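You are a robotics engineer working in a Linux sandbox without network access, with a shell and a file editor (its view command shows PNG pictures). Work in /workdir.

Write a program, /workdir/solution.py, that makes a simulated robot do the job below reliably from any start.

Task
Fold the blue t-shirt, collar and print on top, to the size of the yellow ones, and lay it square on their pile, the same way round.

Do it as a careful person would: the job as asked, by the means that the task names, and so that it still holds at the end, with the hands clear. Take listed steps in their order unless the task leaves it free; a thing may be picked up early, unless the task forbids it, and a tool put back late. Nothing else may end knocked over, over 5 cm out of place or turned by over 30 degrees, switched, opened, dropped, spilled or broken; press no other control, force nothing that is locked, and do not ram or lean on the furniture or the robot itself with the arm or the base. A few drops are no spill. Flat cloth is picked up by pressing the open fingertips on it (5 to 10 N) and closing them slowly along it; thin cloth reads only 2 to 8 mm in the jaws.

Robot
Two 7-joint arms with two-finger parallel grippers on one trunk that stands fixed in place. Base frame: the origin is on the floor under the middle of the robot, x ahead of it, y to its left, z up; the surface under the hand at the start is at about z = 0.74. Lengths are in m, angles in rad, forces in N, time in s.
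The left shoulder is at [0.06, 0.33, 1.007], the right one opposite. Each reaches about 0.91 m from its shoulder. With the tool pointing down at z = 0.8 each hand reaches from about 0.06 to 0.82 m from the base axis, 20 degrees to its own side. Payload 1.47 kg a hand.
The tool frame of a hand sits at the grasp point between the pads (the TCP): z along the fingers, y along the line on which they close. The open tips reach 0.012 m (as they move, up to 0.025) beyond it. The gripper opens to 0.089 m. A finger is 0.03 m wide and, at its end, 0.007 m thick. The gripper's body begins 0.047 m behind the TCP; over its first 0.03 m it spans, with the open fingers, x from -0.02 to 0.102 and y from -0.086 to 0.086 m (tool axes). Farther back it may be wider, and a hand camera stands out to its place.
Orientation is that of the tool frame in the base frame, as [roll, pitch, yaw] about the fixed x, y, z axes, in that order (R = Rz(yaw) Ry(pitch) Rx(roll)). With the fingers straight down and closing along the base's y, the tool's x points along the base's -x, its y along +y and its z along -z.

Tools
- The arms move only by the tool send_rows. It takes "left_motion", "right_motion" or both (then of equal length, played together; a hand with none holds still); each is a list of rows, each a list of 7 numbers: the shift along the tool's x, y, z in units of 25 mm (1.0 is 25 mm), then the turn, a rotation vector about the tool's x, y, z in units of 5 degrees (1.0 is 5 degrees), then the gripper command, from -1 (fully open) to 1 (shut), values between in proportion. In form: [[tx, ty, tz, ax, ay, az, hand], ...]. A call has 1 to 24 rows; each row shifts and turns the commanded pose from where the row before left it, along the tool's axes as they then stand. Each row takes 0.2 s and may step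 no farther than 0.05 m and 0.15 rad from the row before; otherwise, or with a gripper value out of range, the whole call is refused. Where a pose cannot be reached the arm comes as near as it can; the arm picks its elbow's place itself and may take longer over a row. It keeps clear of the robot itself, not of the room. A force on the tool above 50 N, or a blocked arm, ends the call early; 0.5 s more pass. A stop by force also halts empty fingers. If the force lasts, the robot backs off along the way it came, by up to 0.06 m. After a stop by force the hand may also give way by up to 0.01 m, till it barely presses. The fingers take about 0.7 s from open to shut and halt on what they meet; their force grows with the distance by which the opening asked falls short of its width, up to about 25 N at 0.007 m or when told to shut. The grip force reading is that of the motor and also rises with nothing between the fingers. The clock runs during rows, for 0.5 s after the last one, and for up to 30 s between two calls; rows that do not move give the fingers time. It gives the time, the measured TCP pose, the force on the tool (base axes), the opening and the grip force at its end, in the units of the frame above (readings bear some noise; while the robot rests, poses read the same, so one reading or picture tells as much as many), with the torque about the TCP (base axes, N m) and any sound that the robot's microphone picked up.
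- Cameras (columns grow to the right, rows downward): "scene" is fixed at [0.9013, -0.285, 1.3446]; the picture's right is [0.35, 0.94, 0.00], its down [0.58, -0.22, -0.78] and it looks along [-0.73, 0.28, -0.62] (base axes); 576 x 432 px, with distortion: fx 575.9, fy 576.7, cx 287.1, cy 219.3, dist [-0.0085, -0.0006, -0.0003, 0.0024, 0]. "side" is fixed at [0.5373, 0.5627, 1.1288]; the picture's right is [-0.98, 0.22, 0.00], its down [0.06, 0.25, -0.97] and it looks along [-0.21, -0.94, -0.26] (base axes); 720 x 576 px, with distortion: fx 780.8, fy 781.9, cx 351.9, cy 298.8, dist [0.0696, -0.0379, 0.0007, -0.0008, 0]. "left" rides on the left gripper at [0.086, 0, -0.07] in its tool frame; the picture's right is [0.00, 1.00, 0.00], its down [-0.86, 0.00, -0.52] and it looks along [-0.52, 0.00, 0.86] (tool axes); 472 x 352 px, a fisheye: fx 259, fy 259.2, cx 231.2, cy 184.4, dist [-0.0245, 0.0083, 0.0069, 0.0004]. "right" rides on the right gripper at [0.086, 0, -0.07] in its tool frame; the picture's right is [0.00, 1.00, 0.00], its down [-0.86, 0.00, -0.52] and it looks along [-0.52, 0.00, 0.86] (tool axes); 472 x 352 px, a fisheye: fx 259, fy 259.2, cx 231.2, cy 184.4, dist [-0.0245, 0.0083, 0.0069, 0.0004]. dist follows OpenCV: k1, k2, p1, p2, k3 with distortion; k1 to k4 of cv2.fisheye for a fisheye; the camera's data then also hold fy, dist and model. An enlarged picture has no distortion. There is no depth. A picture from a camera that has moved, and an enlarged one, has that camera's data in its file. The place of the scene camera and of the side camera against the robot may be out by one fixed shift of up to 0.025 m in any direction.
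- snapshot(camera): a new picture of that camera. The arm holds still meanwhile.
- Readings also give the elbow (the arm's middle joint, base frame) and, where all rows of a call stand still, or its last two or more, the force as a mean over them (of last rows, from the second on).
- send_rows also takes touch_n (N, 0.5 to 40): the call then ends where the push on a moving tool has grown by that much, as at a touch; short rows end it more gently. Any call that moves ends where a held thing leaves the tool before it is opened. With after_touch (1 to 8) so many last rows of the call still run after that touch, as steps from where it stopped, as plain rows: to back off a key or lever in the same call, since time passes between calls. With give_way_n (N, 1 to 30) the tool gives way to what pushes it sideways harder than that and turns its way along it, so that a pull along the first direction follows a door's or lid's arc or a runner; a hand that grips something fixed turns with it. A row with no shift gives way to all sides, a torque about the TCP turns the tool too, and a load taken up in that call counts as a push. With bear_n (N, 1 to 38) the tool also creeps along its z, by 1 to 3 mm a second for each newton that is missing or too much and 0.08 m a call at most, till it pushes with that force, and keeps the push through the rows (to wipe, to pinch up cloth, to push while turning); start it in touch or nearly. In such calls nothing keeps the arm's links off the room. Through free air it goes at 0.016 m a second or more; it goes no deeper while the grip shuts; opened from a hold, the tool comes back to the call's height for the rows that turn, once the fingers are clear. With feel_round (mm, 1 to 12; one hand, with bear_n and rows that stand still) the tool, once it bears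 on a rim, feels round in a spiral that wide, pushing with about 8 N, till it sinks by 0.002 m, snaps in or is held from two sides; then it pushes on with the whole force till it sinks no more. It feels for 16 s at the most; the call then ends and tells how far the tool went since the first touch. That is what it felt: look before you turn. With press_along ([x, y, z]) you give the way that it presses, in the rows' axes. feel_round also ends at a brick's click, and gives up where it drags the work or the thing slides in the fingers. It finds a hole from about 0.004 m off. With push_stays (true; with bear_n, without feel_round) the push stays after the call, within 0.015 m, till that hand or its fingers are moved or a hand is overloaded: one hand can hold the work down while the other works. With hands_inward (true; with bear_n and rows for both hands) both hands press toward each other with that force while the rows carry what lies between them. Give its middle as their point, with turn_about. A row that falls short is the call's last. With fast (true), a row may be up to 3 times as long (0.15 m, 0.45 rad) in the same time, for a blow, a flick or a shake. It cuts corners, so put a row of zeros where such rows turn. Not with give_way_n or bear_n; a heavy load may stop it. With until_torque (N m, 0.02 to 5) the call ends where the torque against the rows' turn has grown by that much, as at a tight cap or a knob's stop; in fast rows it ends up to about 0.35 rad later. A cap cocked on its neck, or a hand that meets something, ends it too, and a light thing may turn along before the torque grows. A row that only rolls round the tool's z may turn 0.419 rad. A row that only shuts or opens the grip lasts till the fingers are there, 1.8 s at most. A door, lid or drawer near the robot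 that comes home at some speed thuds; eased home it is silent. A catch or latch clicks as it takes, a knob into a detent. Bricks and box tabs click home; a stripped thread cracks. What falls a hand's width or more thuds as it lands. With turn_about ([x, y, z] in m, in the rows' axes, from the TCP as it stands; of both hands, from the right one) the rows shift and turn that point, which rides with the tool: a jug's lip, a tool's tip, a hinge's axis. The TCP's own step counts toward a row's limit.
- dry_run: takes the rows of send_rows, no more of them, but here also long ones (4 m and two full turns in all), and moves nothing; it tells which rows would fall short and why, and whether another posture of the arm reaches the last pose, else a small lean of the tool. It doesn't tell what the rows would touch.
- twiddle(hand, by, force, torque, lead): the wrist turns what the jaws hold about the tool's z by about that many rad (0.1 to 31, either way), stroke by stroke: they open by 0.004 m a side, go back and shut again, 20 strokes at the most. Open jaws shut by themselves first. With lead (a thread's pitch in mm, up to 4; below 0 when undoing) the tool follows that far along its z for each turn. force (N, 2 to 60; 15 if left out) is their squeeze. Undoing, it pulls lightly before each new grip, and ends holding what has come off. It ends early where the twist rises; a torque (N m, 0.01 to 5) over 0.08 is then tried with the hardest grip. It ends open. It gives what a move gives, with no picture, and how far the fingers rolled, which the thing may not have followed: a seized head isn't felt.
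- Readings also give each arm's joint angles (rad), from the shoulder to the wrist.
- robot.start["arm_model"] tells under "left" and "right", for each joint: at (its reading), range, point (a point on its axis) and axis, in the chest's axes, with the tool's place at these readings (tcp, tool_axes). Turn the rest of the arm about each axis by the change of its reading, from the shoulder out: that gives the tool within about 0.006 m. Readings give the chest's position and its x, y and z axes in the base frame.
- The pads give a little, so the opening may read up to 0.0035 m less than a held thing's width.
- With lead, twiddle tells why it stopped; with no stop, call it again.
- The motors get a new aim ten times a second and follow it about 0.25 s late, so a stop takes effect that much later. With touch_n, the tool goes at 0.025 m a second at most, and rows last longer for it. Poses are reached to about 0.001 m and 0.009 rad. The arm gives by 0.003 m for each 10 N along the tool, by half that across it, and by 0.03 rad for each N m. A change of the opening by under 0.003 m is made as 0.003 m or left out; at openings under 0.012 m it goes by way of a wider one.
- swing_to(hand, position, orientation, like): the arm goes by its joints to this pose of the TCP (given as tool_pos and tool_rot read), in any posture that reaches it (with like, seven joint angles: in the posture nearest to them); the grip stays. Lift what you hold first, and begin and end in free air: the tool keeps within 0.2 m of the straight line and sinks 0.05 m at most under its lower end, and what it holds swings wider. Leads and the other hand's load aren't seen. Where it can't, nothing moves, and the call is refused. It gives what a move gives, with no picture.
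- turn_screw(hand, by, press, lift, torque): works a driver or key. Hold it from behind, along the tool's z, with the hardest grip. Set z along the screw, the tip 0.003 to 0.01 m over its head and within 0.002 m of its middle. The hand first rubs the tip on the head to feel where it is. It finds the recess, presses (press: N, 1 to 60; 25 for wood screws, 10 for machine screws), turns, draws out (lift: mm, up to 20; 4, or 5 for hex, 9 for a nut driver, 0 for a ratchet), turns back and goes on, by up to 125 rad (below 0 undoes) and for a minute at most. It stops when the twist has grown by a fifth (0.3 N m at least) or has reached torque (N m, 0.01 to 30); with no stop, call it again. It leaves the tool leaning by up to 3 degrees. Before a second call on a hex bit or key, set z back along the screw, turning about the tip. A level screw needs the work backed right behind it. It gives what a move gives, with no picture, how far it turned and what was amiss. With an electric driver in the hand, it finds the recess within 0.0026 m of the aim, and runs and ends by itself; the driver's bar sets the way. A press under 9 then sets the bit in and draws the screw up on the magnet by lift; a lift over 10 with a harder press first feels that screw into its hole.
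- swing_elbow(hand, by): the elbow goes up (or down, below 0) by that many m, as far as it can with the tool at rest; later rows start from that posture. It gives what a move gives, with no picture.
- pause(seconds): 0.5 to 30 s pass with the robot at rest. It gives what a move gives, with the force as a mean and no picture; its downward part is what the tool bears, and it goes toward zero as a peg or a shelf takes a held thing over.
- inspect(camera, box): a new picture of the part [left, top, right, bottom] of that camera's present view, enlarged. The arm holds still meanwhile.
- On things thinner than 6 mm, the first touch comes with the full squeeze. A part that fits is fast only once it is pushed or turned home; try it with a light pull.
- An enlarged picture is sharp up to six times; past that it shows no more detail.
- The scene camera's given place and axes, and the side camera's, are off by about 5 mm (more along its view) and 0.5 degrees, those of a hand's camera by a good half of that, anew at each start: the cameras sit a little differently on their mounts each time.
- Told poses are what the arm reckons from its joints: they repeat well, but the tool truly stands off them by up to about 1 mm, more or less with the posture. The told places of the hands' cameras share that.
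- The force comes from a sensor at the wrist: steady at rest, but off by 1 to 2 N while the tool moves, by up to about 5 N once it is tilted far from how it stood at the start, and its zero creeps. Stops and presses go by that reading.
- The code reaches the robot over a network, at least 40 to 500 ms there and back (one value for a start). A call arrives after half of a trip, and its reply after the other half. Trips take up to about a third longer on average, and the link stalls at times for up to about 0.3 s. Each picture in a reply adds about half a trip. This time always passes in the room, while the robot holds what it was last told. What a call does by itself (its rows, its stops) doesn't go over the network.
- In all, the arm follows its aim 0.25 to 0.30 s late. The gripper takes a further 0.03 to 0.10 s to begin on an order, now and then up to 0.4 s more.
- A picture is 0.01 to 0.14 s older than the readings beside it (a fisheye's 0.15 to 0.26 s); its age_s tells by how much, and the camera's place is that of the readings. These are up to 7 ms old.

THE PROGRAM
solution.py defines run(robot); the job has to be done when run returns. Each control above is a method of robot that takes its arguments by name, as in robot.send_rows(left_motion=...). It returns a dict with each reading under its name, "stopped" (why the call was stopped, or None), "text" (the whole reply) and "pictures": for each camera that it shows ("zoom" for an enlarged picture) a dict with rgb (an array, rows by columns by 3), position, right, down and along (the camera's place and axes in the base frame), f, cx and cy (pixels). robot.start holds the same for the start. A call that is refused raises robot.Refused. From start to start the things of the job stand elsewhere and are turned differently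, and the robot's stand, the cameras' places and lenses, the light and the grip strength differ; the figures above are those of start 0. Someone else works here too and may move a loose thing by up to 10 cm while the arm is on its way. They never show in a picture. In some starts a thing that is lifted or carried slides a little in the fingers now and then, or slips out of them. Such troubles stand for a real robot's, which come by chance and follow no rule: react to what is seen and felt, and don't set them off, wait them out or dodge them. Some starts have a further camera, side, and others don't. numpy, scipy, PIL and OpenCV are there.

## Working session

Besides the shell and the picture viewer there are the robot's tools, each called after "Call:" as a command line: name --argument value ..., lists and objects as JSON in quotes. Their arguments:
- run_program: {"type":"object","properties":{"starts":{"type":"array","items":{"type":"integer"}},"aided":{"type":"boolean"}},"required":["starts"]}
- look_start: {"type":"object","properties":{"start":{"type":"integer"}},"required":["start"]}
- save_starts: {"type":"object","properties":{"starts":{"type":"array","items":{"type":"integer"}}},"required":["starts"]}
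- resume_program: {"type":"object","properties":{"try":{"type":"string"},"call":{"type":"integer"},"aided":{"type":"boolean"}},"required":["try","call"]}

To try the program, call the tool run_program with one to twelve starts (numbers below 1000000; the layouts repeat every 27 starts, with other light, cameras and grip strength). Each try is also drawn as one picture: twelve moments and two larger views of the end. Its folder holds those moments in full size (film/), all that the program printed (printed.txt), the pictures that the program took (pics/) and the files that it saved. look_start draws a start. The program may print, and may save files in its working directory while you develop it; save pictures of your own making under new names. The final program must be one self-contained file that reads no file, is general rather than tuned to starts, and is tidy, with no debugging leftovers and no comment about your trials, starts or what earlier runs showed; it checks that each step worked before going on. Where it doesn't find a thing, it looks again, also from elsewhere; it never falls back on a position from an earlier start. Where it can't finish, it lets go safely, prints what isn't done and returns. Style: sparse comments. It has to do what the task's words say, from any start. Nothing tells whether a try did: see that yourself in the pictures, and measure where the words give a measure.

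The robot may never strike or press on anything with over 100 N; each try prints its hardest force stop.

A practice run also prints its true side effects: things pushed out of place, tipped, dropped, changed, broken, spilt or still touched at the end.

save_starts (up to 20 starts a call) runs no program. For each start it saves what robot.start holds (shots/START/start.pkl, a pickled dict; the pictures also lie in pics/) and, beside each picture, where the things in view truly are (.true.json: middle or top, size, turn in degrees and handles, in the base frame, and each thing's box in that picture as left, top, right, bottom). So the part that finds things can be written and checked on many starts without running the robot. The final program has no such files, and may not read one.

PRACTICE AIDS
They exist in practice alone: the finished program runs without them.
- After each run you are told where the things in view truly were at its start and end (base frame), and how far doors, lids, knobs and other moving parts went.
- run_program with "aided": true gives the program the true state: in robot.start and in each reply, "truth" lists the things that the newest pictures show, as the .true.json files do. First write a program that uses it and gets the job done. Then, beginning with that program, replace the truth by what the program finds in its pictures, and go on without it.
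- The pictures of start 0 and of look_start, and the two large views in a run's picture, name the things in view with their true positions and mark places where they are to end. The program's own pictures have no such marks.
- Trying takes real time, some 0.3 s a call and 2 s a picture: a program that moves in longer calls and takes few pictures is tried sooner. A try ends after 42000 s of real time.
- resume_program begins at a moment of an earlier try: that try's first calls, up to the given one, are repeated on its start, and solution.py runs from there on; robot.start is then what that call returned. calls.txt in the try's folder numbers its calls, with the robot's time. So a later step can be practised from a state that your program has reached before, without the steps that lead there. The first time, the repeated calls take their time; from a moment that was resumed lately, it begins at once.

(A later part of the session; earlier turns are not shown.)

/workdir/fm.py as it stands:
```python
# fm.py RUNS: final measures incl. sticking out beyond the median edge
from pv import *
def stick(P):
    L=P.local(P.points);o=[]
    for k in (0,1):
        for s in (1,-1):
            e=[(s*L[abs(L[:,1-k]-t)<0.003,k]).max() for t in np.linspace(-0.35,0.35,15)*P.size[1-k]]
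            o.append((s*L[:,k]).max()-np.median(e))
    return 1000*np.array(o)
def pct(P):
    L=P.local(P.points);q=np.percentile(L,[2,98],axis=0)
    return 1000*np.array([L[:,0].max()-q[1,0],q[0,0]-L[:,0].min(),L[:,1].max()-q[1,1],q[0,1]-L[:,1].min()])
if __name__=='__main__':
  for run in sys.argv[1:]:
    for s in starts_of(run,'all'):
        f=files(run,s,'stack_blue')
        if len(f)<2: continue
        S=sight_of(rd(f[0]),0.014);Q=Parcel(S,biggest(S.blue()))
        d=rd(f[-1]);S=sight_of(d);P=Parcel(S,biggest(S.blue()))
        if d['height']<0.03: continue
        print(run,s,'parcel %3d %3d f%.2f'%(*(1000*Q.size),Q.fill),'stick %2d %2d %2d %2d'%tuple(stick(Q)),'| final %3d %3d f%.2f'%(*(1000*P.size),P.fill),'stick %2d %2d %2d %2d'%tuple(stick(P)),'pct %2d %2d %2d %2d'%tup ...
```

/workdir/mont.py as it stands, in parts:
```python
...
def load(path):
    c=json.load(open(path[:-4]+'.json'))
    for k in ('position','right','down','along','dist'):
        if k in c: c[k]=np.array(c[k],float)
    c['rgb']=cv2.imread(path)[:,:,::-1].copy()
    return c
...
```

```bash
cd /workdir; python3 fin.py 036; cat runs/036_start409/printed.txt; grep -n -i -B3 -A3 "force\|stop" runs/036_start409/calls.txt | head -60
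```

```text
405 134_right.png size 220 x 195 fill 0.91 angle   0 stick  5  1  1  1 edges far -5 near -3 left -3 right 10 print off -10
406 138_left.png size 225 x 188 fill 0.91 angle   0 stick  2  2  2  1 edges far  6 near-10 left -1 right  1 print off 5
407 140_left.png size 229 x 191 fill 0.88 angle   6 stick  4  1  1  4 edges far  6 near -2 left 13 right -1 print off 5
408 132_right.png size 217 x 180 fill 0.89 angle  -1 stick  9  1  2  4 edges far -1 near -9 left -8 right  4 print off 0
409 140_right.png size 239 x 190 fill 0.89 angle  -2 stick  7  2  2  7 edges far  7 near  3 left  3 right -1 print off -1
410 147_left.png size 227 x 184 fill 0.89 angle   1 stick  6  2  4  2 edges far  4 near -5 left -1 right -3 print off -6
411 137_right.png size 236 x 185 fill 0.89 angle  -2 stick  7  2  1  2 edges far -1 near  7 left  4 right -5 print off -3
412 140_right.png size 240 x 193 fill 0.87 angle   0 stick  5  2  6  2 edges far  9 near  3 left 15 right-11 print off -10
413 148_left.png size 216 x 188 fill 0.88 angle   3 stick  4  2  5  2 edges far  4 near-13 left  2 right -4 print off -10
414 141_left.png size 233 x 206 fill 0.88 angle  -1 stick 10  2  2  1 edges far  5 near -1 left 11 right  6 print off 2
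415 131_right.png size 225 x 179 fill 0.87 angle   0 stick  1  1  1  7 edges far  5 near -8 left  0 right -8 print off -2
416 135_right.png size 221 x 197 fill 0.88 angle  -1 stick  8  2  0  6 edges far -1 near -3 left -6 right 16 print off 10
The blue t-shirt lies folded on the pile.
```

View /workdir/v/a.png

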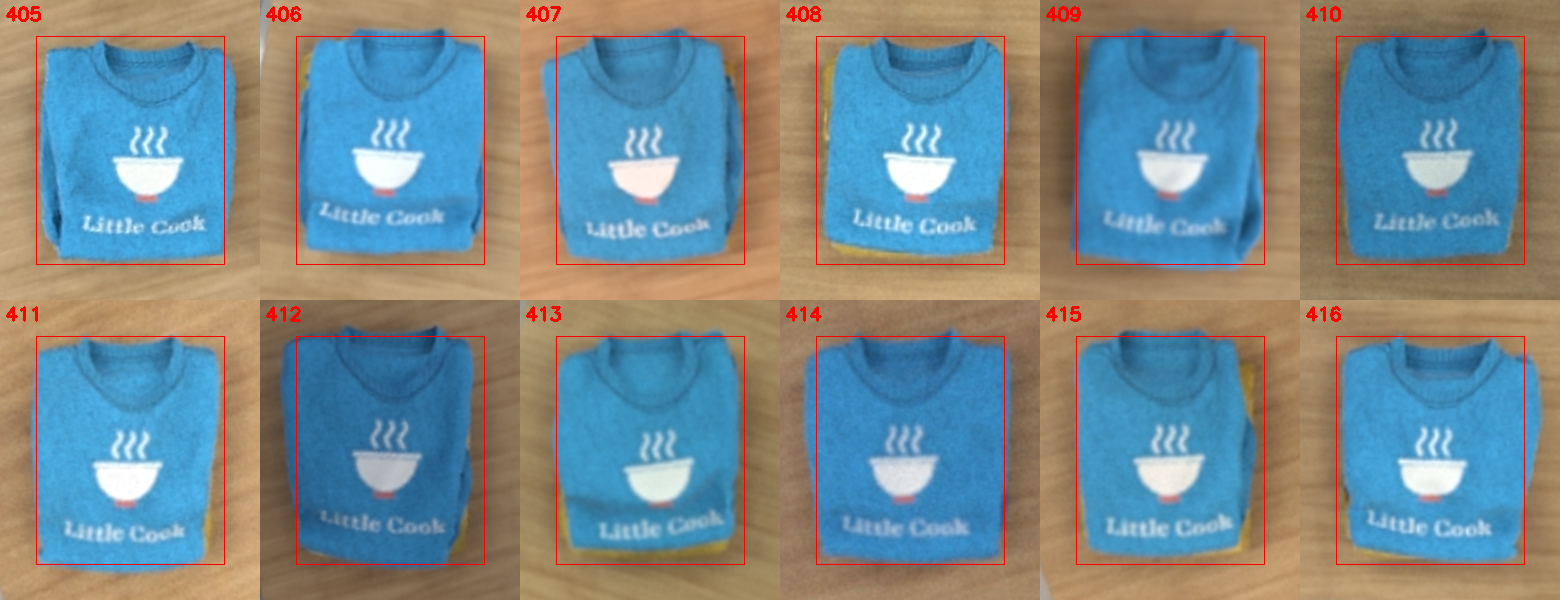

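```bash
cd /workdir; ls runs/036_start409 runs/036_start409/film; cut -c1-170 runs/036_start409/calls.txt | head -130
```

```text
runs/036_start409:
calls.txt
film
film.png
pics
printed.txt
solution.py

runs/036_start409/film:
00_0s.png
01_21s.png
02_39s.png
03_64s.png
04_83s.png
05_100s.png
06_114s.png
07_136s.png
08_164s.png
09_196s.png
10_222s.png
11_257s.png
1 5.5 s send_rows
2 6.4 s send_rows
3 7.6 s swing_to
4 8.7 s pause
5 8.8 s snapshot
6 14.0 s send_rows
7 15.5 s swing_to
8 17.4 s swing_to
9 18.5 s pause
10 18.6 s snapshot
11 21.1 s send_rows
12 22.2 s pause
13 22.4 s snapshot
14 24.6 s send_rows
15 25.8 s pause
16 25.9 s snapshot
17 30.4 s send_rows
18 33.1 s swing_to
19 34.2 s pause
20 34.3 s snapshot
21 39.0 s send_rows
22 40.4 s send_rows
23 40.6 s snapshot
24 40.8 s snapshot
25 42.2 s send_rows
26 49.5 s send_rows
27 53.6 s send_rows
28 58.2 s send_rows
29 62.3 s send_rows
30 64.4 s send_rows
31 68.7 s send_rows
32 69.9 s pause
33 70.0 s snapshot
34 76.3 s send_rows
35 78.6 s send_rows
36 78.7 s snapshot
37 78.9 s snapshot
38 80.3 s send_rows
39 83.2 s send_rows
40 86.4 s send_rows
41 88.2 s send_rows
42 91.0 s send_rows
43 95.0 s send_rows
44 98.2 s send_rows
45 100.2 s send_rows
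46 103.3 s send_rows
47 106.8 s send_rows
48 109.8 s send_rows
49 113.8 s send_rows
50 116.2 s swing_to
51 119.7 s swing_to
52 120.9 s pause
53 121.0 s snapshot
54 124.9 s send_rows
55 126.4 s send_rows
56 126.5 s snapshot
57 128.0 s send_rows
58 130.8 s send_rows
59 135.7 s send_rows
60 137.9 s send_rows
61 140.2 s send_rows
62 141.3 s pause
63 141.4 s snapshot
64 145.1 s send_rows
65 147.4 s send_rows
66 147.6 s snapshot
67 149.0 s send_rows
68 155.8 s send_rows
69 159.9 s send_rows
70 162.2 s send_rows
71 164.5 s send_rows
72 165.6 s pause
73 165.8 s snapshot
74 170.7 s send_rows
75 172.2 s send_rows
76 172.3 s snapshot
77 172.6 s snapshot
78 174.8 s send_rows
79 176.6 s send_rows
80 178.7 s send_rows
81 183.4 s send_rows
82 184.6 s pause
83 184.7 s snapshot
84 188.9 s send_rows
85 190.4 s send_rows
86 190.6 s snapshot
87 190.8 s snapshot
88 192.2 s send_rows
89 196.3 s send_rows
90 200.8 s send_rows
91 203.7 s send_rows
92 208.4 s send_rows
93 211.2 s swing_to
94 212.4 s pause
95 212.5 s snapshot
96 216.1 s send_rows
97 217.2 s pause
98 217.3 s snapshot
99 222.3 s send_rows
100 224.6 s send_rows
101 224.7 s snapshot
102 225.0 s snapshot
103 227.2 s send_rows
104 231.1 s send_rows
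105 236.8 s send_rows
106 236.9 s snapshot
107 241.3 s send_rows
108 244.2 s send_rows
109 248.3 s send_rows
110 249.4 s pause
111 249.6 s snapshot
112 252.4 s send_rows
113 257.1 s send_rows
```

View /workdir/runs/036_start409/film.png

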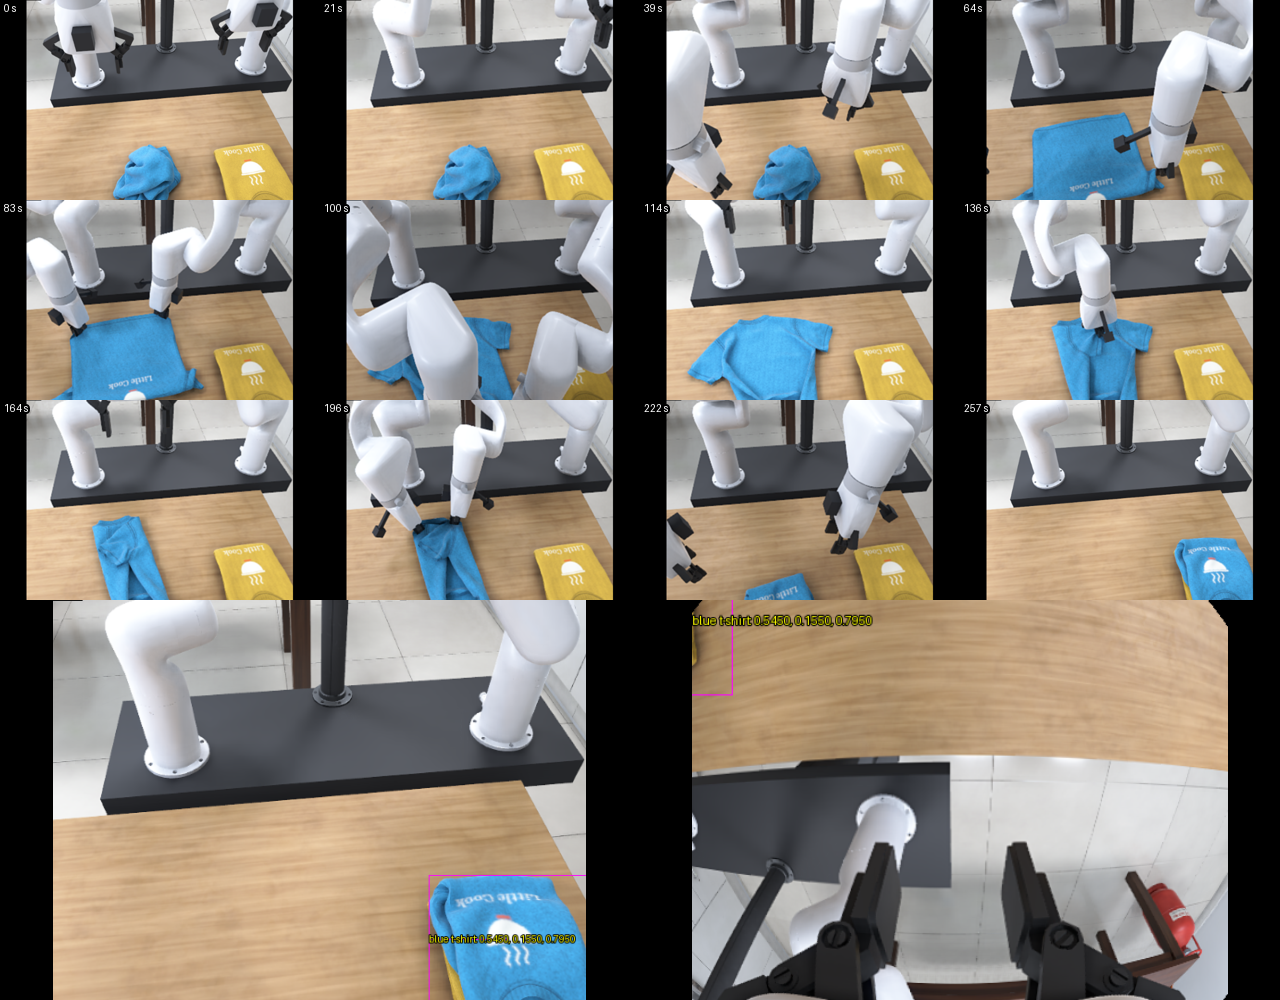

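```bash
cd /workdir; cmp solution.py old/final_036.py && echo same
cat > solution.py <<'E'
def run(robot):
    print(robot.start['text'])
    print(robot.start.get('stopped'))
E
```

```text
same
```

Call:
resume_program --try "036_start409" --call 79

```text
start 409: the program ran to its end; ended at 177 s after 0 calls; force stops 1, the hardest at 50 N; side effects: tee is still touched; picture: runs/037_start409/film.png
truly, at the start (base frame, m): blue t-shirt middle [0.515, -0.133, 0.772], its own corners (two of the hem, then the upper outer ends) [[0.444, -0.169, 0.741], [0.507, -0.132, 0.741], [0.6, -0.204, 0.741], [0.434, -0.085, 0.741]], the middle of its top edge [0.601, -0.12, 0.745], 21% lying open; folded yellow t-shirt middle [0.558, 0.152, 0.771], turned -88.0 degrees; folded yellow t-shirt middle [0.568, 0.156, 0.75], turned -91.0 degrees
truly, at the end (base frame, m): blue t-shirt middle [0.471, -0.185, 0.75], its own corners (two of the hem, then the upper outer ends) [[0.66, -0.141, 0.747], [0.66, -0.158, 0.745], [0.347, -0.15, 0.758], [0.394, -0.268, 0.757]], the middle of its top edge [0.286, -0.231, 0.748], 43% lying open; folded yellow t-shirt middle [0.558, 0.152, 0.771], turned -88.0 degrees; folded yellow t-shirt middle [0.568, 0.156, 0.75], turned -91.0 degrees
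clock: 176.6
left_tool_pos: [0.2978, -0.1604, 0.7699]
left_tool_rot: [3.044, 0.225, 1.445]
left_contact_force: [0.3, 0.1, 3.3]
left_mean force: [-0.27, 0.15, 1.6]
left_ft_torque: [0.03, -0.12, 0.02]
left_width: 0.0211
left_grip_force: 0.6
left_joint angles: [-0.901, -1.079, 1.874, 2.049, 1.468, 0.969, 1.684]
left_elbow: [-0.066, 0.0913, 1.132]
right_tool_pos: [0.3159, -0.2829, 0.7698]
right_tool_rot: [-3.056, 0.218, -0.973]
right_contact_force: [0.8, 0.4, 2.7]
right_mean force: [-0.95, -0.69, 2.88]
right_ft_torque: [0.04, -0.06, 0.02]
right_width: 0.0228
right_grip_force: 0.8
right_joint angles: [0.267, -0.206, -0.199, 2.944, 0.431, 0.471, 0.661]
right_elbow: [0.0539, -0.3419, 1.3041]
left joints allow a turn about the tool's z of: [5.411, -1.222]
right joints allow a turn about the tool's z of: [2.443, -4.712]
chest position: [-0.0, 0.0001, 1.007]
chest axes: [[1.0, 0.0, 0.0001], [0.0, 1.0, -0.0001], [-0.0001, 0.0001, 1.0]]
stops so far: 1, the hardest at 50 N
stopped in row 5 (right hand): the force on the tool passed its limit at 50 N (the readings are from after the stop); the commanded pose is now the measured one
stopped in row 5 (right hand): the force on the tool passed its limit at 50 N (the readings are from after the stop); the commanded pose is now the measured one
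```

```bash
cd /workdir; cp old/final_036.py solution.py; wc -l solution.py; ls runs/037_start409 runs/037_start409/film; ls runs/036_start409/pics | grep -v json | sed -n 85,105p
```

```text
1164 solution.py
runs/037_start409:
calls.txt
film
film.png
printed.txt
solution.py

runs/037_start409/film:
00_0s.png
01_14s.png
02_30s.png
03_58s.png
04_70s.png
05_83s.png
06_95s.png
07_107s.png
08_121s.png
09_145s.png
10_164s.png
11_177s.png
```

View /workdir/runs/037_start409/film.png

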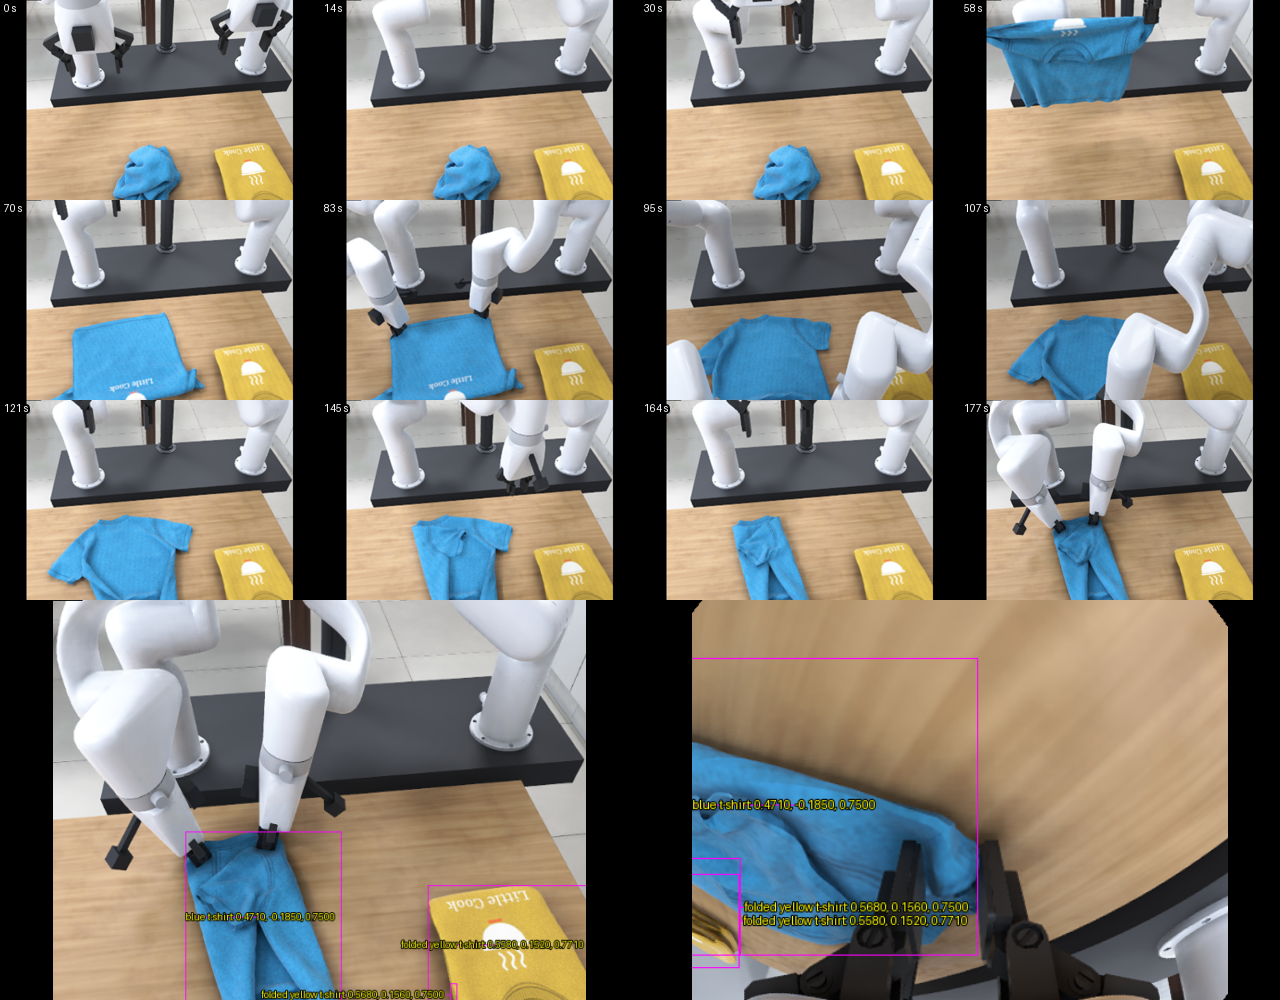

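```bash
cd /workdir; grep -l "passed its limit" runs/0[1-3]*/log.txt | while read f; do echo "$f: $(grep -h 'passed its limit' $f | head -3 | sed -E 's/ L .*\[.stops/ stops/' | cut -c1-260)"; done; echo; for r in 021 023 024 025 026 027 029 030 034 035; do echo -n "$r: pinches $(cat runs/${r}_start*/log.txt 2>/dev/null | grep -c '^PINCH') failed $(cat runs/${r}_start*/log.txt 2>/dev/null | grep -c '^PINCH [a-z_]* False') "; f=$(ls runs/${r}_start*/solution.py | head -1); grep -h "bear_n=" $f | tr -s ' ' | cut -c1-200; done
```

```text
runs/019_start138/log.txt:  87 fold_in_half send_[6] t=183.5 real=32 stops so far: 1, the hardest at 50 N', 'stopped in row 5 (right hand): the force on the tool passed its limit at 50 N (the readings are from after the stop); the commanded pose is now the measured one']
runs/025_start195/log.txt: 270 fold_in_half send_[6] t=588.9 real=22 stops so far: 1, the hardest at 50 N', 'stopped in row 5 (right hand): the force on the tool passed its limit at 50 N (the readings are from after the stop); the commanded pose is now the measured one']

021: pinches 109 failed 8  stopped = arms.jaws(grips, [width] * 4 + [width / 2, 0.0], bear_n=7)
023: pinches 67 failed 0  stopped = arms.jaws(grips, [width] * 4 + [width / 2, 0.0], bear_n=7)
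024: pinches 0 failed 0 025: pinches 164 failed 3  stopped = arms.jaws(grips, [width] * 4 + [width / 2, 0.0], bear_n=7)
026: pinches 175 failed 4  stopped = arms.jaws(grips, [width] * 4 + ([(width + 0.015) / 2, 0.015, 0.0] if V['fine'] else [width / 2, 0.0]), bear_n=7)
027: pinches 73 failed 0  stopped = arms.jaws(grips, [width] * 4 + [width / 2, 0.0], bear_n=7)
029: pinches 0 failed 0 030: pinches 75 failed 1  stopped = arms.jaws(grips, [width] * 4 + [width / 2, 0.0], bear_n=7)
034: pinches 0 failed 0 035: pinches 222 failed 14  stopped = arms.jaws(grips, [width] * 4 + [width / 2, 0.0], bear_n=7)
ls: cannot access 'runs/029_start*/solution.py': No such file or directory
ls: cannot access 'runs/034_start*/solution.py': No such file or directory
```

```bash
cd /workdir; for f in runs/019_start138/log.txt runs/025_start195/log.txt; do grep -h -B2 -A1 "passed its limit" $f | cut -c1-200; echo; done; python3 - <<'E'
import pickle
s=pickle.load(open('/workdir/shots/0/start.pkl','rb'))
m=s['arm_model']['right']
print(m if not isinstance(m,dict) else {k:(v if k!='joints' else [j['range'] for j in v]) for k,v in m.items()})
E
for r in 023 025 026 027 030; do grep -h -B1 "^PINCH fold_in_half" runs/${r}_start*/log.txt | grep send_ | sed -E 's/.* L (.*)$/L \1/' | cut -c1-130; done | sort -k9,9n | head -50
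```

```text
 83 fold_in_half send_[4] t=179.4 real=1 L 0.283 -0.162 0.850 w0.0445 F0 q-0.8,-1.0,1.6 | R 0.290 -0.285 0.849 w0.0452 F0 q0.1,-0.7,1.0 
 86 fold_in_half send_[3] t=181.6 real=9 L 0.283 -0.162 0.778 w0.0445 F1 q-0.9,-1.0,1.6 | R 0.290 -0.285 0.778 w0.0452 F0 q0.2,-0.4,0.8 
 87 fold_in_half send_[6] t=183.5 real=32 L 0.284 -0.165 0.769 w0.0227 F2 q-0.9,-1.0,1.5 | R 0.292 -0.282 0.770 w0.0225 F2 q0.2,-0.3,0.8 ['stops so far: 1, the hardest at 50 N', 'stopped in row 5 (rig
PINCH fold_in_half True {'l': ([0.283, -0.167], 255, [0.02, -0.24], 0.0227), 'r': ([0.289, -0.279], -245, [-0.02, 0.24], 0.0225)} gap 0.045

266 fold_in_half send_[4] t=584.5 real=1 L 0.286 -0.091 0.850 w0.0441 F1 q-0.7,-0.9,1.5 | R 0.293 -0.226 0.850 w0.0451 F0 q0.2,-0.6,1.1 
269 fold_in_half send_[3] t=587.1 real=11 L 0.286 -0.090 0.777 w0.0443 F1 q-0.8,-1.0,1.4 | R 0.293 -0.226 0.778 w0.0451 F0 q0.4,-0.3,0.9 
270 fold_in_half send_[6] t=588.9 real=22 L 0.287 -0.094 0.770 w0.0229 F3 q-0.8,-1.0,1.4 | R 0.294 -0.224 0.769 w0.0332 F2 q0.4,-0.2,0.9 ['stops so far: 1, the hardest at 50 N', 'stopped in row 5 (rig
271 fold_in_half send_[7] t=591.2 real=17 L 0.287 -0.093 0.890 w0.0447 F0 q-0.6,-0.9,1.6 | R 0.294 -0.224 0.888 w0.0456 F1 q0.2,-0.7,1.2 ['stops so far: 1, the hardest at 50 N']

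{'at': [1.31947, -0.71262, -0.70162, 2.04326, -0.43878, 1.66976, -2.43718], 'range': [[-3.05433, 3.05433], [-2.02458, 2.05949], [-3.05433, 3.05433], [-0.05236, 3.15905], [-3.05433, 3.05433], [-1.65806, 3.10669], [-3.05433, 3.05433]], 'point': [[0.06, -0.33, 0.0], [0.06, -0.33, 0.0], [0.0124, -0.5155, 0.2217], [0.0527, -0.4946, 0.2479], [0.3285, -0.3037, 0.3521], [0.3285, -0.3037, 0.3521], [0.3866, -0.2545, 0.2553]], 'axis': [[0.0, 0.0, 1.0], [-0.9686, 0.2487, 0.0], [-0.1626, -0.6332, 0.7567], [-0.6184, 0.663, 0.4219], [0.7587, 0.6437, 0.1004], [-0.6469, 0.7626, -0.0008], [0.0018, 0.0004, -1.0]], 'slides': [False, False, False, False, False, False, False], 'tcp': [0.3868, -0.2545, 0.1055], 'tool_axes': [[-1.0, 0.0009, -0.0018], [0.0009, 1.0, 0.0004], [0.0018, 0.0004, -1.0]]}
L 0.260 -0.038 0.770 w0.0040 F9 q-0.6,-0.9,1.3 | R 0.266 -0.160 0.770 w0.0040 F8 q1.0,-0.3,1.3 
L 0.274 -0.084 0.770 w0.0045 F9 q-0.8,-0.9,1.4 | R 0.280 -0.199 0.770 w0.0065 F8 q0.5,-0.3,1.0 
L 0.274 -0.157 0.770 w0.0053 F7 q-0.9,-1.0,1.7 | R 0.295 -0.273 0.770 w0.0048 F8 q0.3,-0.3,0.7 
L 0.274 -0.182 0.770 w0.0040 F8 q-0.9,-1.0,1.7 | R 0.286 -0.299 0.770 w0.0036 F8 q0.1,-0.3,0.7 
L 0.283 0.017 0.770 w0.0064 F8 q0.6,0.1,1.7 | R 0.297 -0.098 0.770 w0.0040 F8 q-0.7,-0.9,0.8 
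L 0.284 -0.135 0.770 w0.0063 F8 q-0.8,-1.0,1.5 | R 0.295 -0.250 0.770 w0.0063 F8 q0.3,-0.3,0.8 
L 0.287 -0.093 0.890 w0.0447 F0 q-0.6,-0.9,1.6 | R 0.294 -0.224 0.888 w0.0456 F1 q0.2,-0.7,1.2 ['stops so far: 1, the hardest at 5
L 0.287 -0.096 0.770 w0.0044 F7 q-0.8,-1.0,1.4 | R 0.302 -0.219 0.771 w0.0044 F7 q0.4,-0.2,0.9 ['stops so far: 1, the hardest at 5
L 0.287 -0.131 0.771 w0.0036 F8 q-0.8,-1.0,1.6 | R 0.291 -0.249 0.770 w0.0060 F7 q0.4,-0.3,0.8 
L 0.288 -0.043 0.770 w0.0047 F8 q-0.7,-1.0,1.4 | R 0.305 -0.163 0.770 w0.0039 F7 q0.4,-0.1,0.9 
L 0.291 0.040 0.770 w0.0072 F8 q0.7,0.1,1.6 | R 0.286 -0.077 0.770 w0.0072 F8 q-0.7,-0.9,0.8 
L 0.292 -0.308 0.770 w0.0052 F8 q-1.2,-1.2,2.1 | R 0.326 -0.426 0.771 w0.0041 F7 q-0.3,-0.1,0.2 
L 0.292 0.010 0.770 w0.0044 F7 q-0.7,-1.1,1.2 | R 0.294 -0.107 0.770 w0.0036 F9 q0.7,-0.1,1.1 
L 0.293 -0.073 0.770 w0.0044 F7 q-0.8,-0.9,1.3 | R 0.296 -0.196 0.770 w0.0040 F9 q0.5,-0.2,1.0 
L 0.294 0.046 0.770 w0.0063 F7 q-0.7,-1.2,1.1 | R 0.290 -0.070 0.770 w0.0056 F8 q0.7,-0.0,1.3 
L 0.297 -0.126 0.770 w0.0077 F7 q-0.9,-1.0,1.4 | R 0.299 -0.249 0.771 w0.0077 F8 q0.4,-0.3,0.9 
L 0.297 -0.292 0.770 w0.0059 F8 q-1.1,-1.2,2.0 | R 0.316 -0.409 0.770 w0.0037 F8 q-0.2,-0.1,0.3 
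L 0.297 -0.309 0.770 w0.0041 F8 q-1.2,-1.3,2.1 | R 0.330 -0.426 0.770 w0.0068 F8 q-0.2,-0.0,0.2 
L 0.298 -0.110 0.770 w0.0044 F7 q-1.0,-0.7,1.6 | R 0.311 -0.226 0.770 w0.0039 F7 q0.4,-0.2,0.8 
L 0.302 0.050 0.770 w0.0035 F7 q-0.7,-1.2,1.0 | R 0.291 -0.077 0.770 w0.0041 F8 q0.7,-0.0,1.3 
L 0.306 -0.105 0.771 w0.0044 F9 q-0.9,-0.9,1.4 | R 0.319 -0.224 0.770 w0.0060 F7 q0.5,-0.2,0.9 
L 0.324 -0.106 0.770 w0.0048 F7 q-1.3,-0.5,1.6 | R 0.340 -0.223 0.770 w0.0065 F8 q0.3,-0.1,0.8 
L 0.325 -0.126 0.770 w0.0032 F8 q-1.0,-0.9,1.5 | R 0.339 -0.243 0.770 w0.0035 F7 q0.3,-0.1,0.7 
L 0.328 -0.151 0.771 w0.0056 F8 q-1.1,-0.9,1.5 | R 0.336 -0.268 0.769 w0.0060 F9 q0.2,-0.1,0.7 
L 0.329 -0.113 0.771 w0.0049 F7 q-1.1,-0.8,1.4 | R 0.356 -0.232 0.771 w0.0041 F7 q0.2,-0.1,0.8 
L 0.332 -0.088 0.770 w0.0041 F8 q-1.1,-0.7,1.4 | R 0.334 -0.203 0.770 w0.0071 F8 q0.4,-0.1,0.9 
L 0.332 -0.099 0.770 w0.0039 F8 q-0.9,-1.3,1.4 | R 0.336 -0.217 0.770 w0.0059 F9 q0.4,-0.1,0.8 
L 0.333 0.036 0.770 w0.0039 F8 q-0.9,-1.0,1.0 | R 0.336 -0.085 0.770 w0.0039 F8 q-0.1,0.1,1.3 
L 0.334 -0.151 0.772 w0.0072 F8 q-1.1,-0.9,1.5 | R 0.353 -0.266 0.770 w0.0051 F8 q0.2,-0.1,0.7 
L 0.341 -0.005 0.770 w0.0040 F6 q-0.9,-0.9,1.1 | R 0.342 -0.128 0.770 w0.0064 F8 q0.5,0.0,1.1 
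L 0.341 0.066 0.769 w0.0067 F7 q0.6,0.1,1.4 | R 0.330 -0.058 0.770 w0.0071 F8 q-1.2,-0.2,1.1 
L 0.342 -0.124 0.770 w0.0061 F7 q-1.1,-0.8,1.5 | R 0.354 -0.240 0.770 w0.0042 F7 q0.3,-0.1,0.8 
L 0.343 -0.176 0.770 w0.0032 F7 q-1.1,-1.0,1.8 | R 0.374 -0.303 0.770 w0.0048 F9 q0.1,-0.0,0.5 
L 0.343 0.011 0.770 w0.0043 F8 q-0.9,-0.9,1.0 | R 0.343 -0.103 0.770 w0.0059 F7 q0.6,0.0,1.2 
L 0.344 -0.163 0.770 w0.0040 F8 q0.4,0.6,2.8 | R 0.362 -0.292 0.770 w0.0064 F9 q0.1,-0.1,0.6 
L 0.346 -0.116 0.770 w0.0069 F8 q-1.1,-0.8,1.5 | R 0.361 -0.230 0.770 w0.0043 F8 q0.3,-0.0,0.8 
L 0.346 -0.129 0.771 w0.0036 F8 q-1.1,-0.9,1.5 | R 0.351 -0.246 0.771 w0.0043 F7 q0.2,-0.1,0.7 
L 0.346 -0.143 0.770 w0.0039 F8 q0.4,0.5,2.9 | R 0.361 -0.259 0.770 w0.0039 F8 q0.2,-0.1,0.6 
L 0.346 0.050 0.771 w0.0070 F7 q-0.9,-0.8,1.0 | R 0.344 -0.070 0.770 w0.0063 F8 q0.6,0.1,1.3 
L 0.359 0.007 0.770 w0.0064 F8 q-1.0,-0.8,1.1 | R 0.354 -0.122 0.770 w0.0060 F8 q0.5,0.0,1.1 
L 0.369 -0.103 0.770 w0.0040 F8 q-1.3,-0.7,1.5 | R 0.381 -0.219 0.771 w0.0040 F8 q0.3,0.0,0.8 
L 0.371 -0.383 0.769 w0.0069 F8 q-1.7,-1.4,2.4 | R 0.434 -0.501 0.770 w0.0039 F7 q-0.4,0.3,0.1 
L 0.371 -0.387 0.771 w0.0043 F7 q-1.6,-1.4,2.4 | R 0.424 -0.497 0.770 w0.0069 F6 q-0.3,0.3,0.1 
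L 0.374 -0.057 0.770 w0.0036 F7 q-1.3,-0.6,1.4 | R 0.393 -0.172 0.770 w0.0040 F8 q0.4,0.1,0.9 
L 0.377 -0.006 0.770 w0.0039 F7 q-1.1,-0.8,1.1 | R 0.375 -0.122 0.770 w0.0067 F8 q0.3,0.1,1.1 
L 0.378 -0.092 0.770 w0.0044 F7 q-1.1,-1.2,1.4 | R 0.377 -0.210 0.768 w0.0040 F5 q0.4,0.0,0.8 
L 0.379 0.029 0.771 w0.0044 F7 q0.6,0.2,1.5 | R 0.361 -0.091 0.770 w0.0041 F7 q-1.2,-0.5,0.8 
L 0.386 -0.074 0.771 w0.0037 F7 q-1.4,-0.6,1.4 | R 0.395 -0.200 0.770 w0.0051 F7 q0.4,0.1,0.8 
L 0.390 -0.031 0.770 w0.0040 F7 q0.0,0.5,2.4 | R 0.394 -0.155 0.770 w0.0064 F7 q0.7,0.1,0.9 
L 0.397 -0.003 0.770 w0.0061 F6 q-1.4,-0.5,1.2 | R 0.396 -0.120 0.770 w0.0067 F7 q0.6,0.1,1.1 
```

```bash
cd /workdir; for f in runs/026_start*/log.txt runs/027_start*/log.txt; do echo "$f $(head -1 $f | cut -c1-110) pinches $(grep -c '^PINCH' $f) failed $(grep -c '^PINCH [a-z_]* False' $f)"; done; grep -h "^PINCH [a-z_]* False" runs/026_start*/log.txt | cut -c1-200; python3 - <<'E'
import glob,re,collections,numpy as np
D=collections.defaultdict(list)
for f in glob.glob('/workdir/runs/02[67]_start*/log.txt'):
    L=open(f).read().split('\n');fine="'fine': 1" in L[0] or "'fine': True" in L[0]
    for l in L:
        m=re.match(r'PINCH (\w+) True',l)
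        if m: D[m[1],fine]+=[float(x) for x in re.findall(r'\], (0\.\d+)\)',l)]
for k in sorted(D): print(k,len(D[k]),np.round(1000*np.percentile(D[k],[5,50,95]),1))
E
```

```text
runs/026_start199/log.txt VAR {'hem': 0.025, 'line': 0.0195, 'uend': 0.106, 'uskew': 0.006, 'rise': 0.39, 'corner': 0.06, 'bias': 0.009, pinches 28 failed 0
runs/026_start201/log.txt VAR {'hem': 0.025, 'line': 0.0195, 'uend': 0.106, 'uskew': 0.006, 'rise': 0.39, 'corner': 0.06, 'bias': 0.009, pinches 13 failed 0
runs/026_start202/log.txt VAR {'hem': 0.025, 'line': 0.0195, 'uend': 0.106, 'uskew': 0.006, 'rise': 0.39, 'corner': 0.06, 'bias': 0.009, pinches 23 failed 1
runs/026_start203/log.txt VAR {'hem': 0.025, 'line': 0.0195, 'uend': 0.106, 'uskew': 0.006, 'rise': 0.39, 'corner': 0.06, 'bias': 0.009, pinches 16 failed 0
runs/026_start205/log.txt VAR {'hem': 0.025, 'line': 0.0195, 'uend': 0.106, 'uskew': 0.006, 'rise': 0.39, 'corner': 0.06, 'bias': 0.009, pinches 12 failed 0
runs/026_start206/log.txt VAR {'hem': 0.025, 'line': 0.0195, 'uend': 0.106, 'uskew': 0.006, 'rise': 0.39, 'corner': 0.06, 'bias': 0.009, pinches 24 failed 3
runs/026_start208/log.txt VAR {'hem': 0.025, 'line': 0.0195, 'uend': 0.106, 'uskew': 0.006, 'rise': 0.39, 'corner': 0.06, 'bias': 0.009, pinches 6 failed 0
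runs/026_start209/log.txt VAR {'hem': 0.025, 'line': 0.0195, 'uend': 0.106, 'uskew': 0.006, 'rise': 0.39, 'corner': 0.06, 'bias': 0.009, pinches 11 failed 0
runs/026_start210/log.txt VAR {'hem': 0.025, 'line': 0.0195, 'uend': 0.106, 'uskew': 0.006, 'rise': 0.39, 'corner': 0.06, 'bias': 0.009, pinches 6 failed 0
runs/026_start211/log.txt VAR {'hem': 0.025, 'line': 0.0195, 'uend': 0.106, 'uskew': 0.006, 'rise': 0.39, 'corner': 0.06, 'bias': 0.009, pinches 12 failed 0
runs/026_start214/log.txt VAR {'hem': 0.025, 'line': 0.0195, 'uend': 0.106, 'uskew': 0.006, 'rise': 0.39, 'corner': 0.06, 'bias': 0.009, pinches 6 failed 0
runs/026_start215/log.txt VAR {'hem': 0.025, 'line': 0.0195, 'uend': 0.106, 'uskew': 0.006, 'rise': 0.39, 'corner': 0.06, 'bias': 0.009, pinches 18 failed 0
runs/027_start216/log.txt VAR {'until': 700, 'tries': 4} pinches 6 failed 0
runs/027_start217/log.txt VAR {'until': 700, 'tries': 4} pinches 6 failed 0
runs/027_start218/log.txt VAR {'until': 700, 'tries': 4} pinches 6 failed 0
runs/027_start219/log.txt VAR {'until': 700, 'tries': 4} pinches 6 failed 0
runs/027_start220/log.txt VAR {'until': 700, 'tries': 4} pinches 6 failed 0
runs/027_start221/log.txt VAR {'until': 700, 'tries': 4} pinches 6 failed 0
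runs/027_start222/log.txt VAR {'until': 700, 'tries': 4} pinches 6 failed 0
runs/027_start223/log.txt VAR {'until': 700, 'tries': 4} pinches 7 failed 0
runs/027_start224/log.txt VAR {'until': 700, 'tries': 4} pinches 6 failed 0
runs/027_start225/log.txt VAR {'until': 700, 'tries': 4} pinches 6 failed 0
runs/027_start226/log.txt VAR {'until': 700, 'tries': 4} pinches 6 failed 0
runs/027_start227/log.txt VAR {'until': 700, 'tries': 4} pinches 6 failed 0
PINCH lay_by_ends False {'l': ([0.464, -0.171], 129, [0.0, 0.0], 0.04), 'r': ([0.685, -0.465], -231, [0.0, 0.0], 0.04)} gap 0.099
PINCH lay_by_hem False {'l': ([0.473, 0.075], 29, [0.0, 0.0], 0.0339), 'r': ([0.39, -0.221], -61, [0.0, 0.0], 0.0339)} gap 0.130
PINCH lay_by_hem False {'l': ([0.475, 0.071], 29, [0.0, 0.0], 0.0343), 'r': ([0.393, -0.218], -61, [0.0, 0.0], 0.0339)} gap 0.123
PINCH lay_by_hem False {'l': ([0.477, 0.068], 29, [0.0, 0.0], 0.0339), 'r': ([0.396, -0.217], -61, [0.0, 0.0], 0.0343)} gap 0.119
('carry_over', False) 24 [7.  7.6 8.9]
('carry_over', True) 15 [6.7 7.7 8.6]
('fold_in_half', False) 24 [3.6 4.3 6.5]
('fold_in_half', True) 18 [3.2 6.3 7.7]
('fold_sides', False) 25 [1.9 2.5 5.9]
('fold_sides', True) 20 [1.9 2.6 6.5]
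('lay_by_ends', False) 24 [3.1 5.  6.7]
('lay_by_ends', True) 194 [3.2 6.3 8. ]
('lay_by_hem', False) 24 [2.  2.7 3.2]
('lay_by_hem', True) 38 [1.9 2.4 5.4]
('lay_by_one_end', True) 18 [2.4 4.8 7.2]
```

```bash
cd /workdir; cmp solution.py old/final_036.py && echo "solution.py = final_036"
```

```text
solution.py = final_036
```

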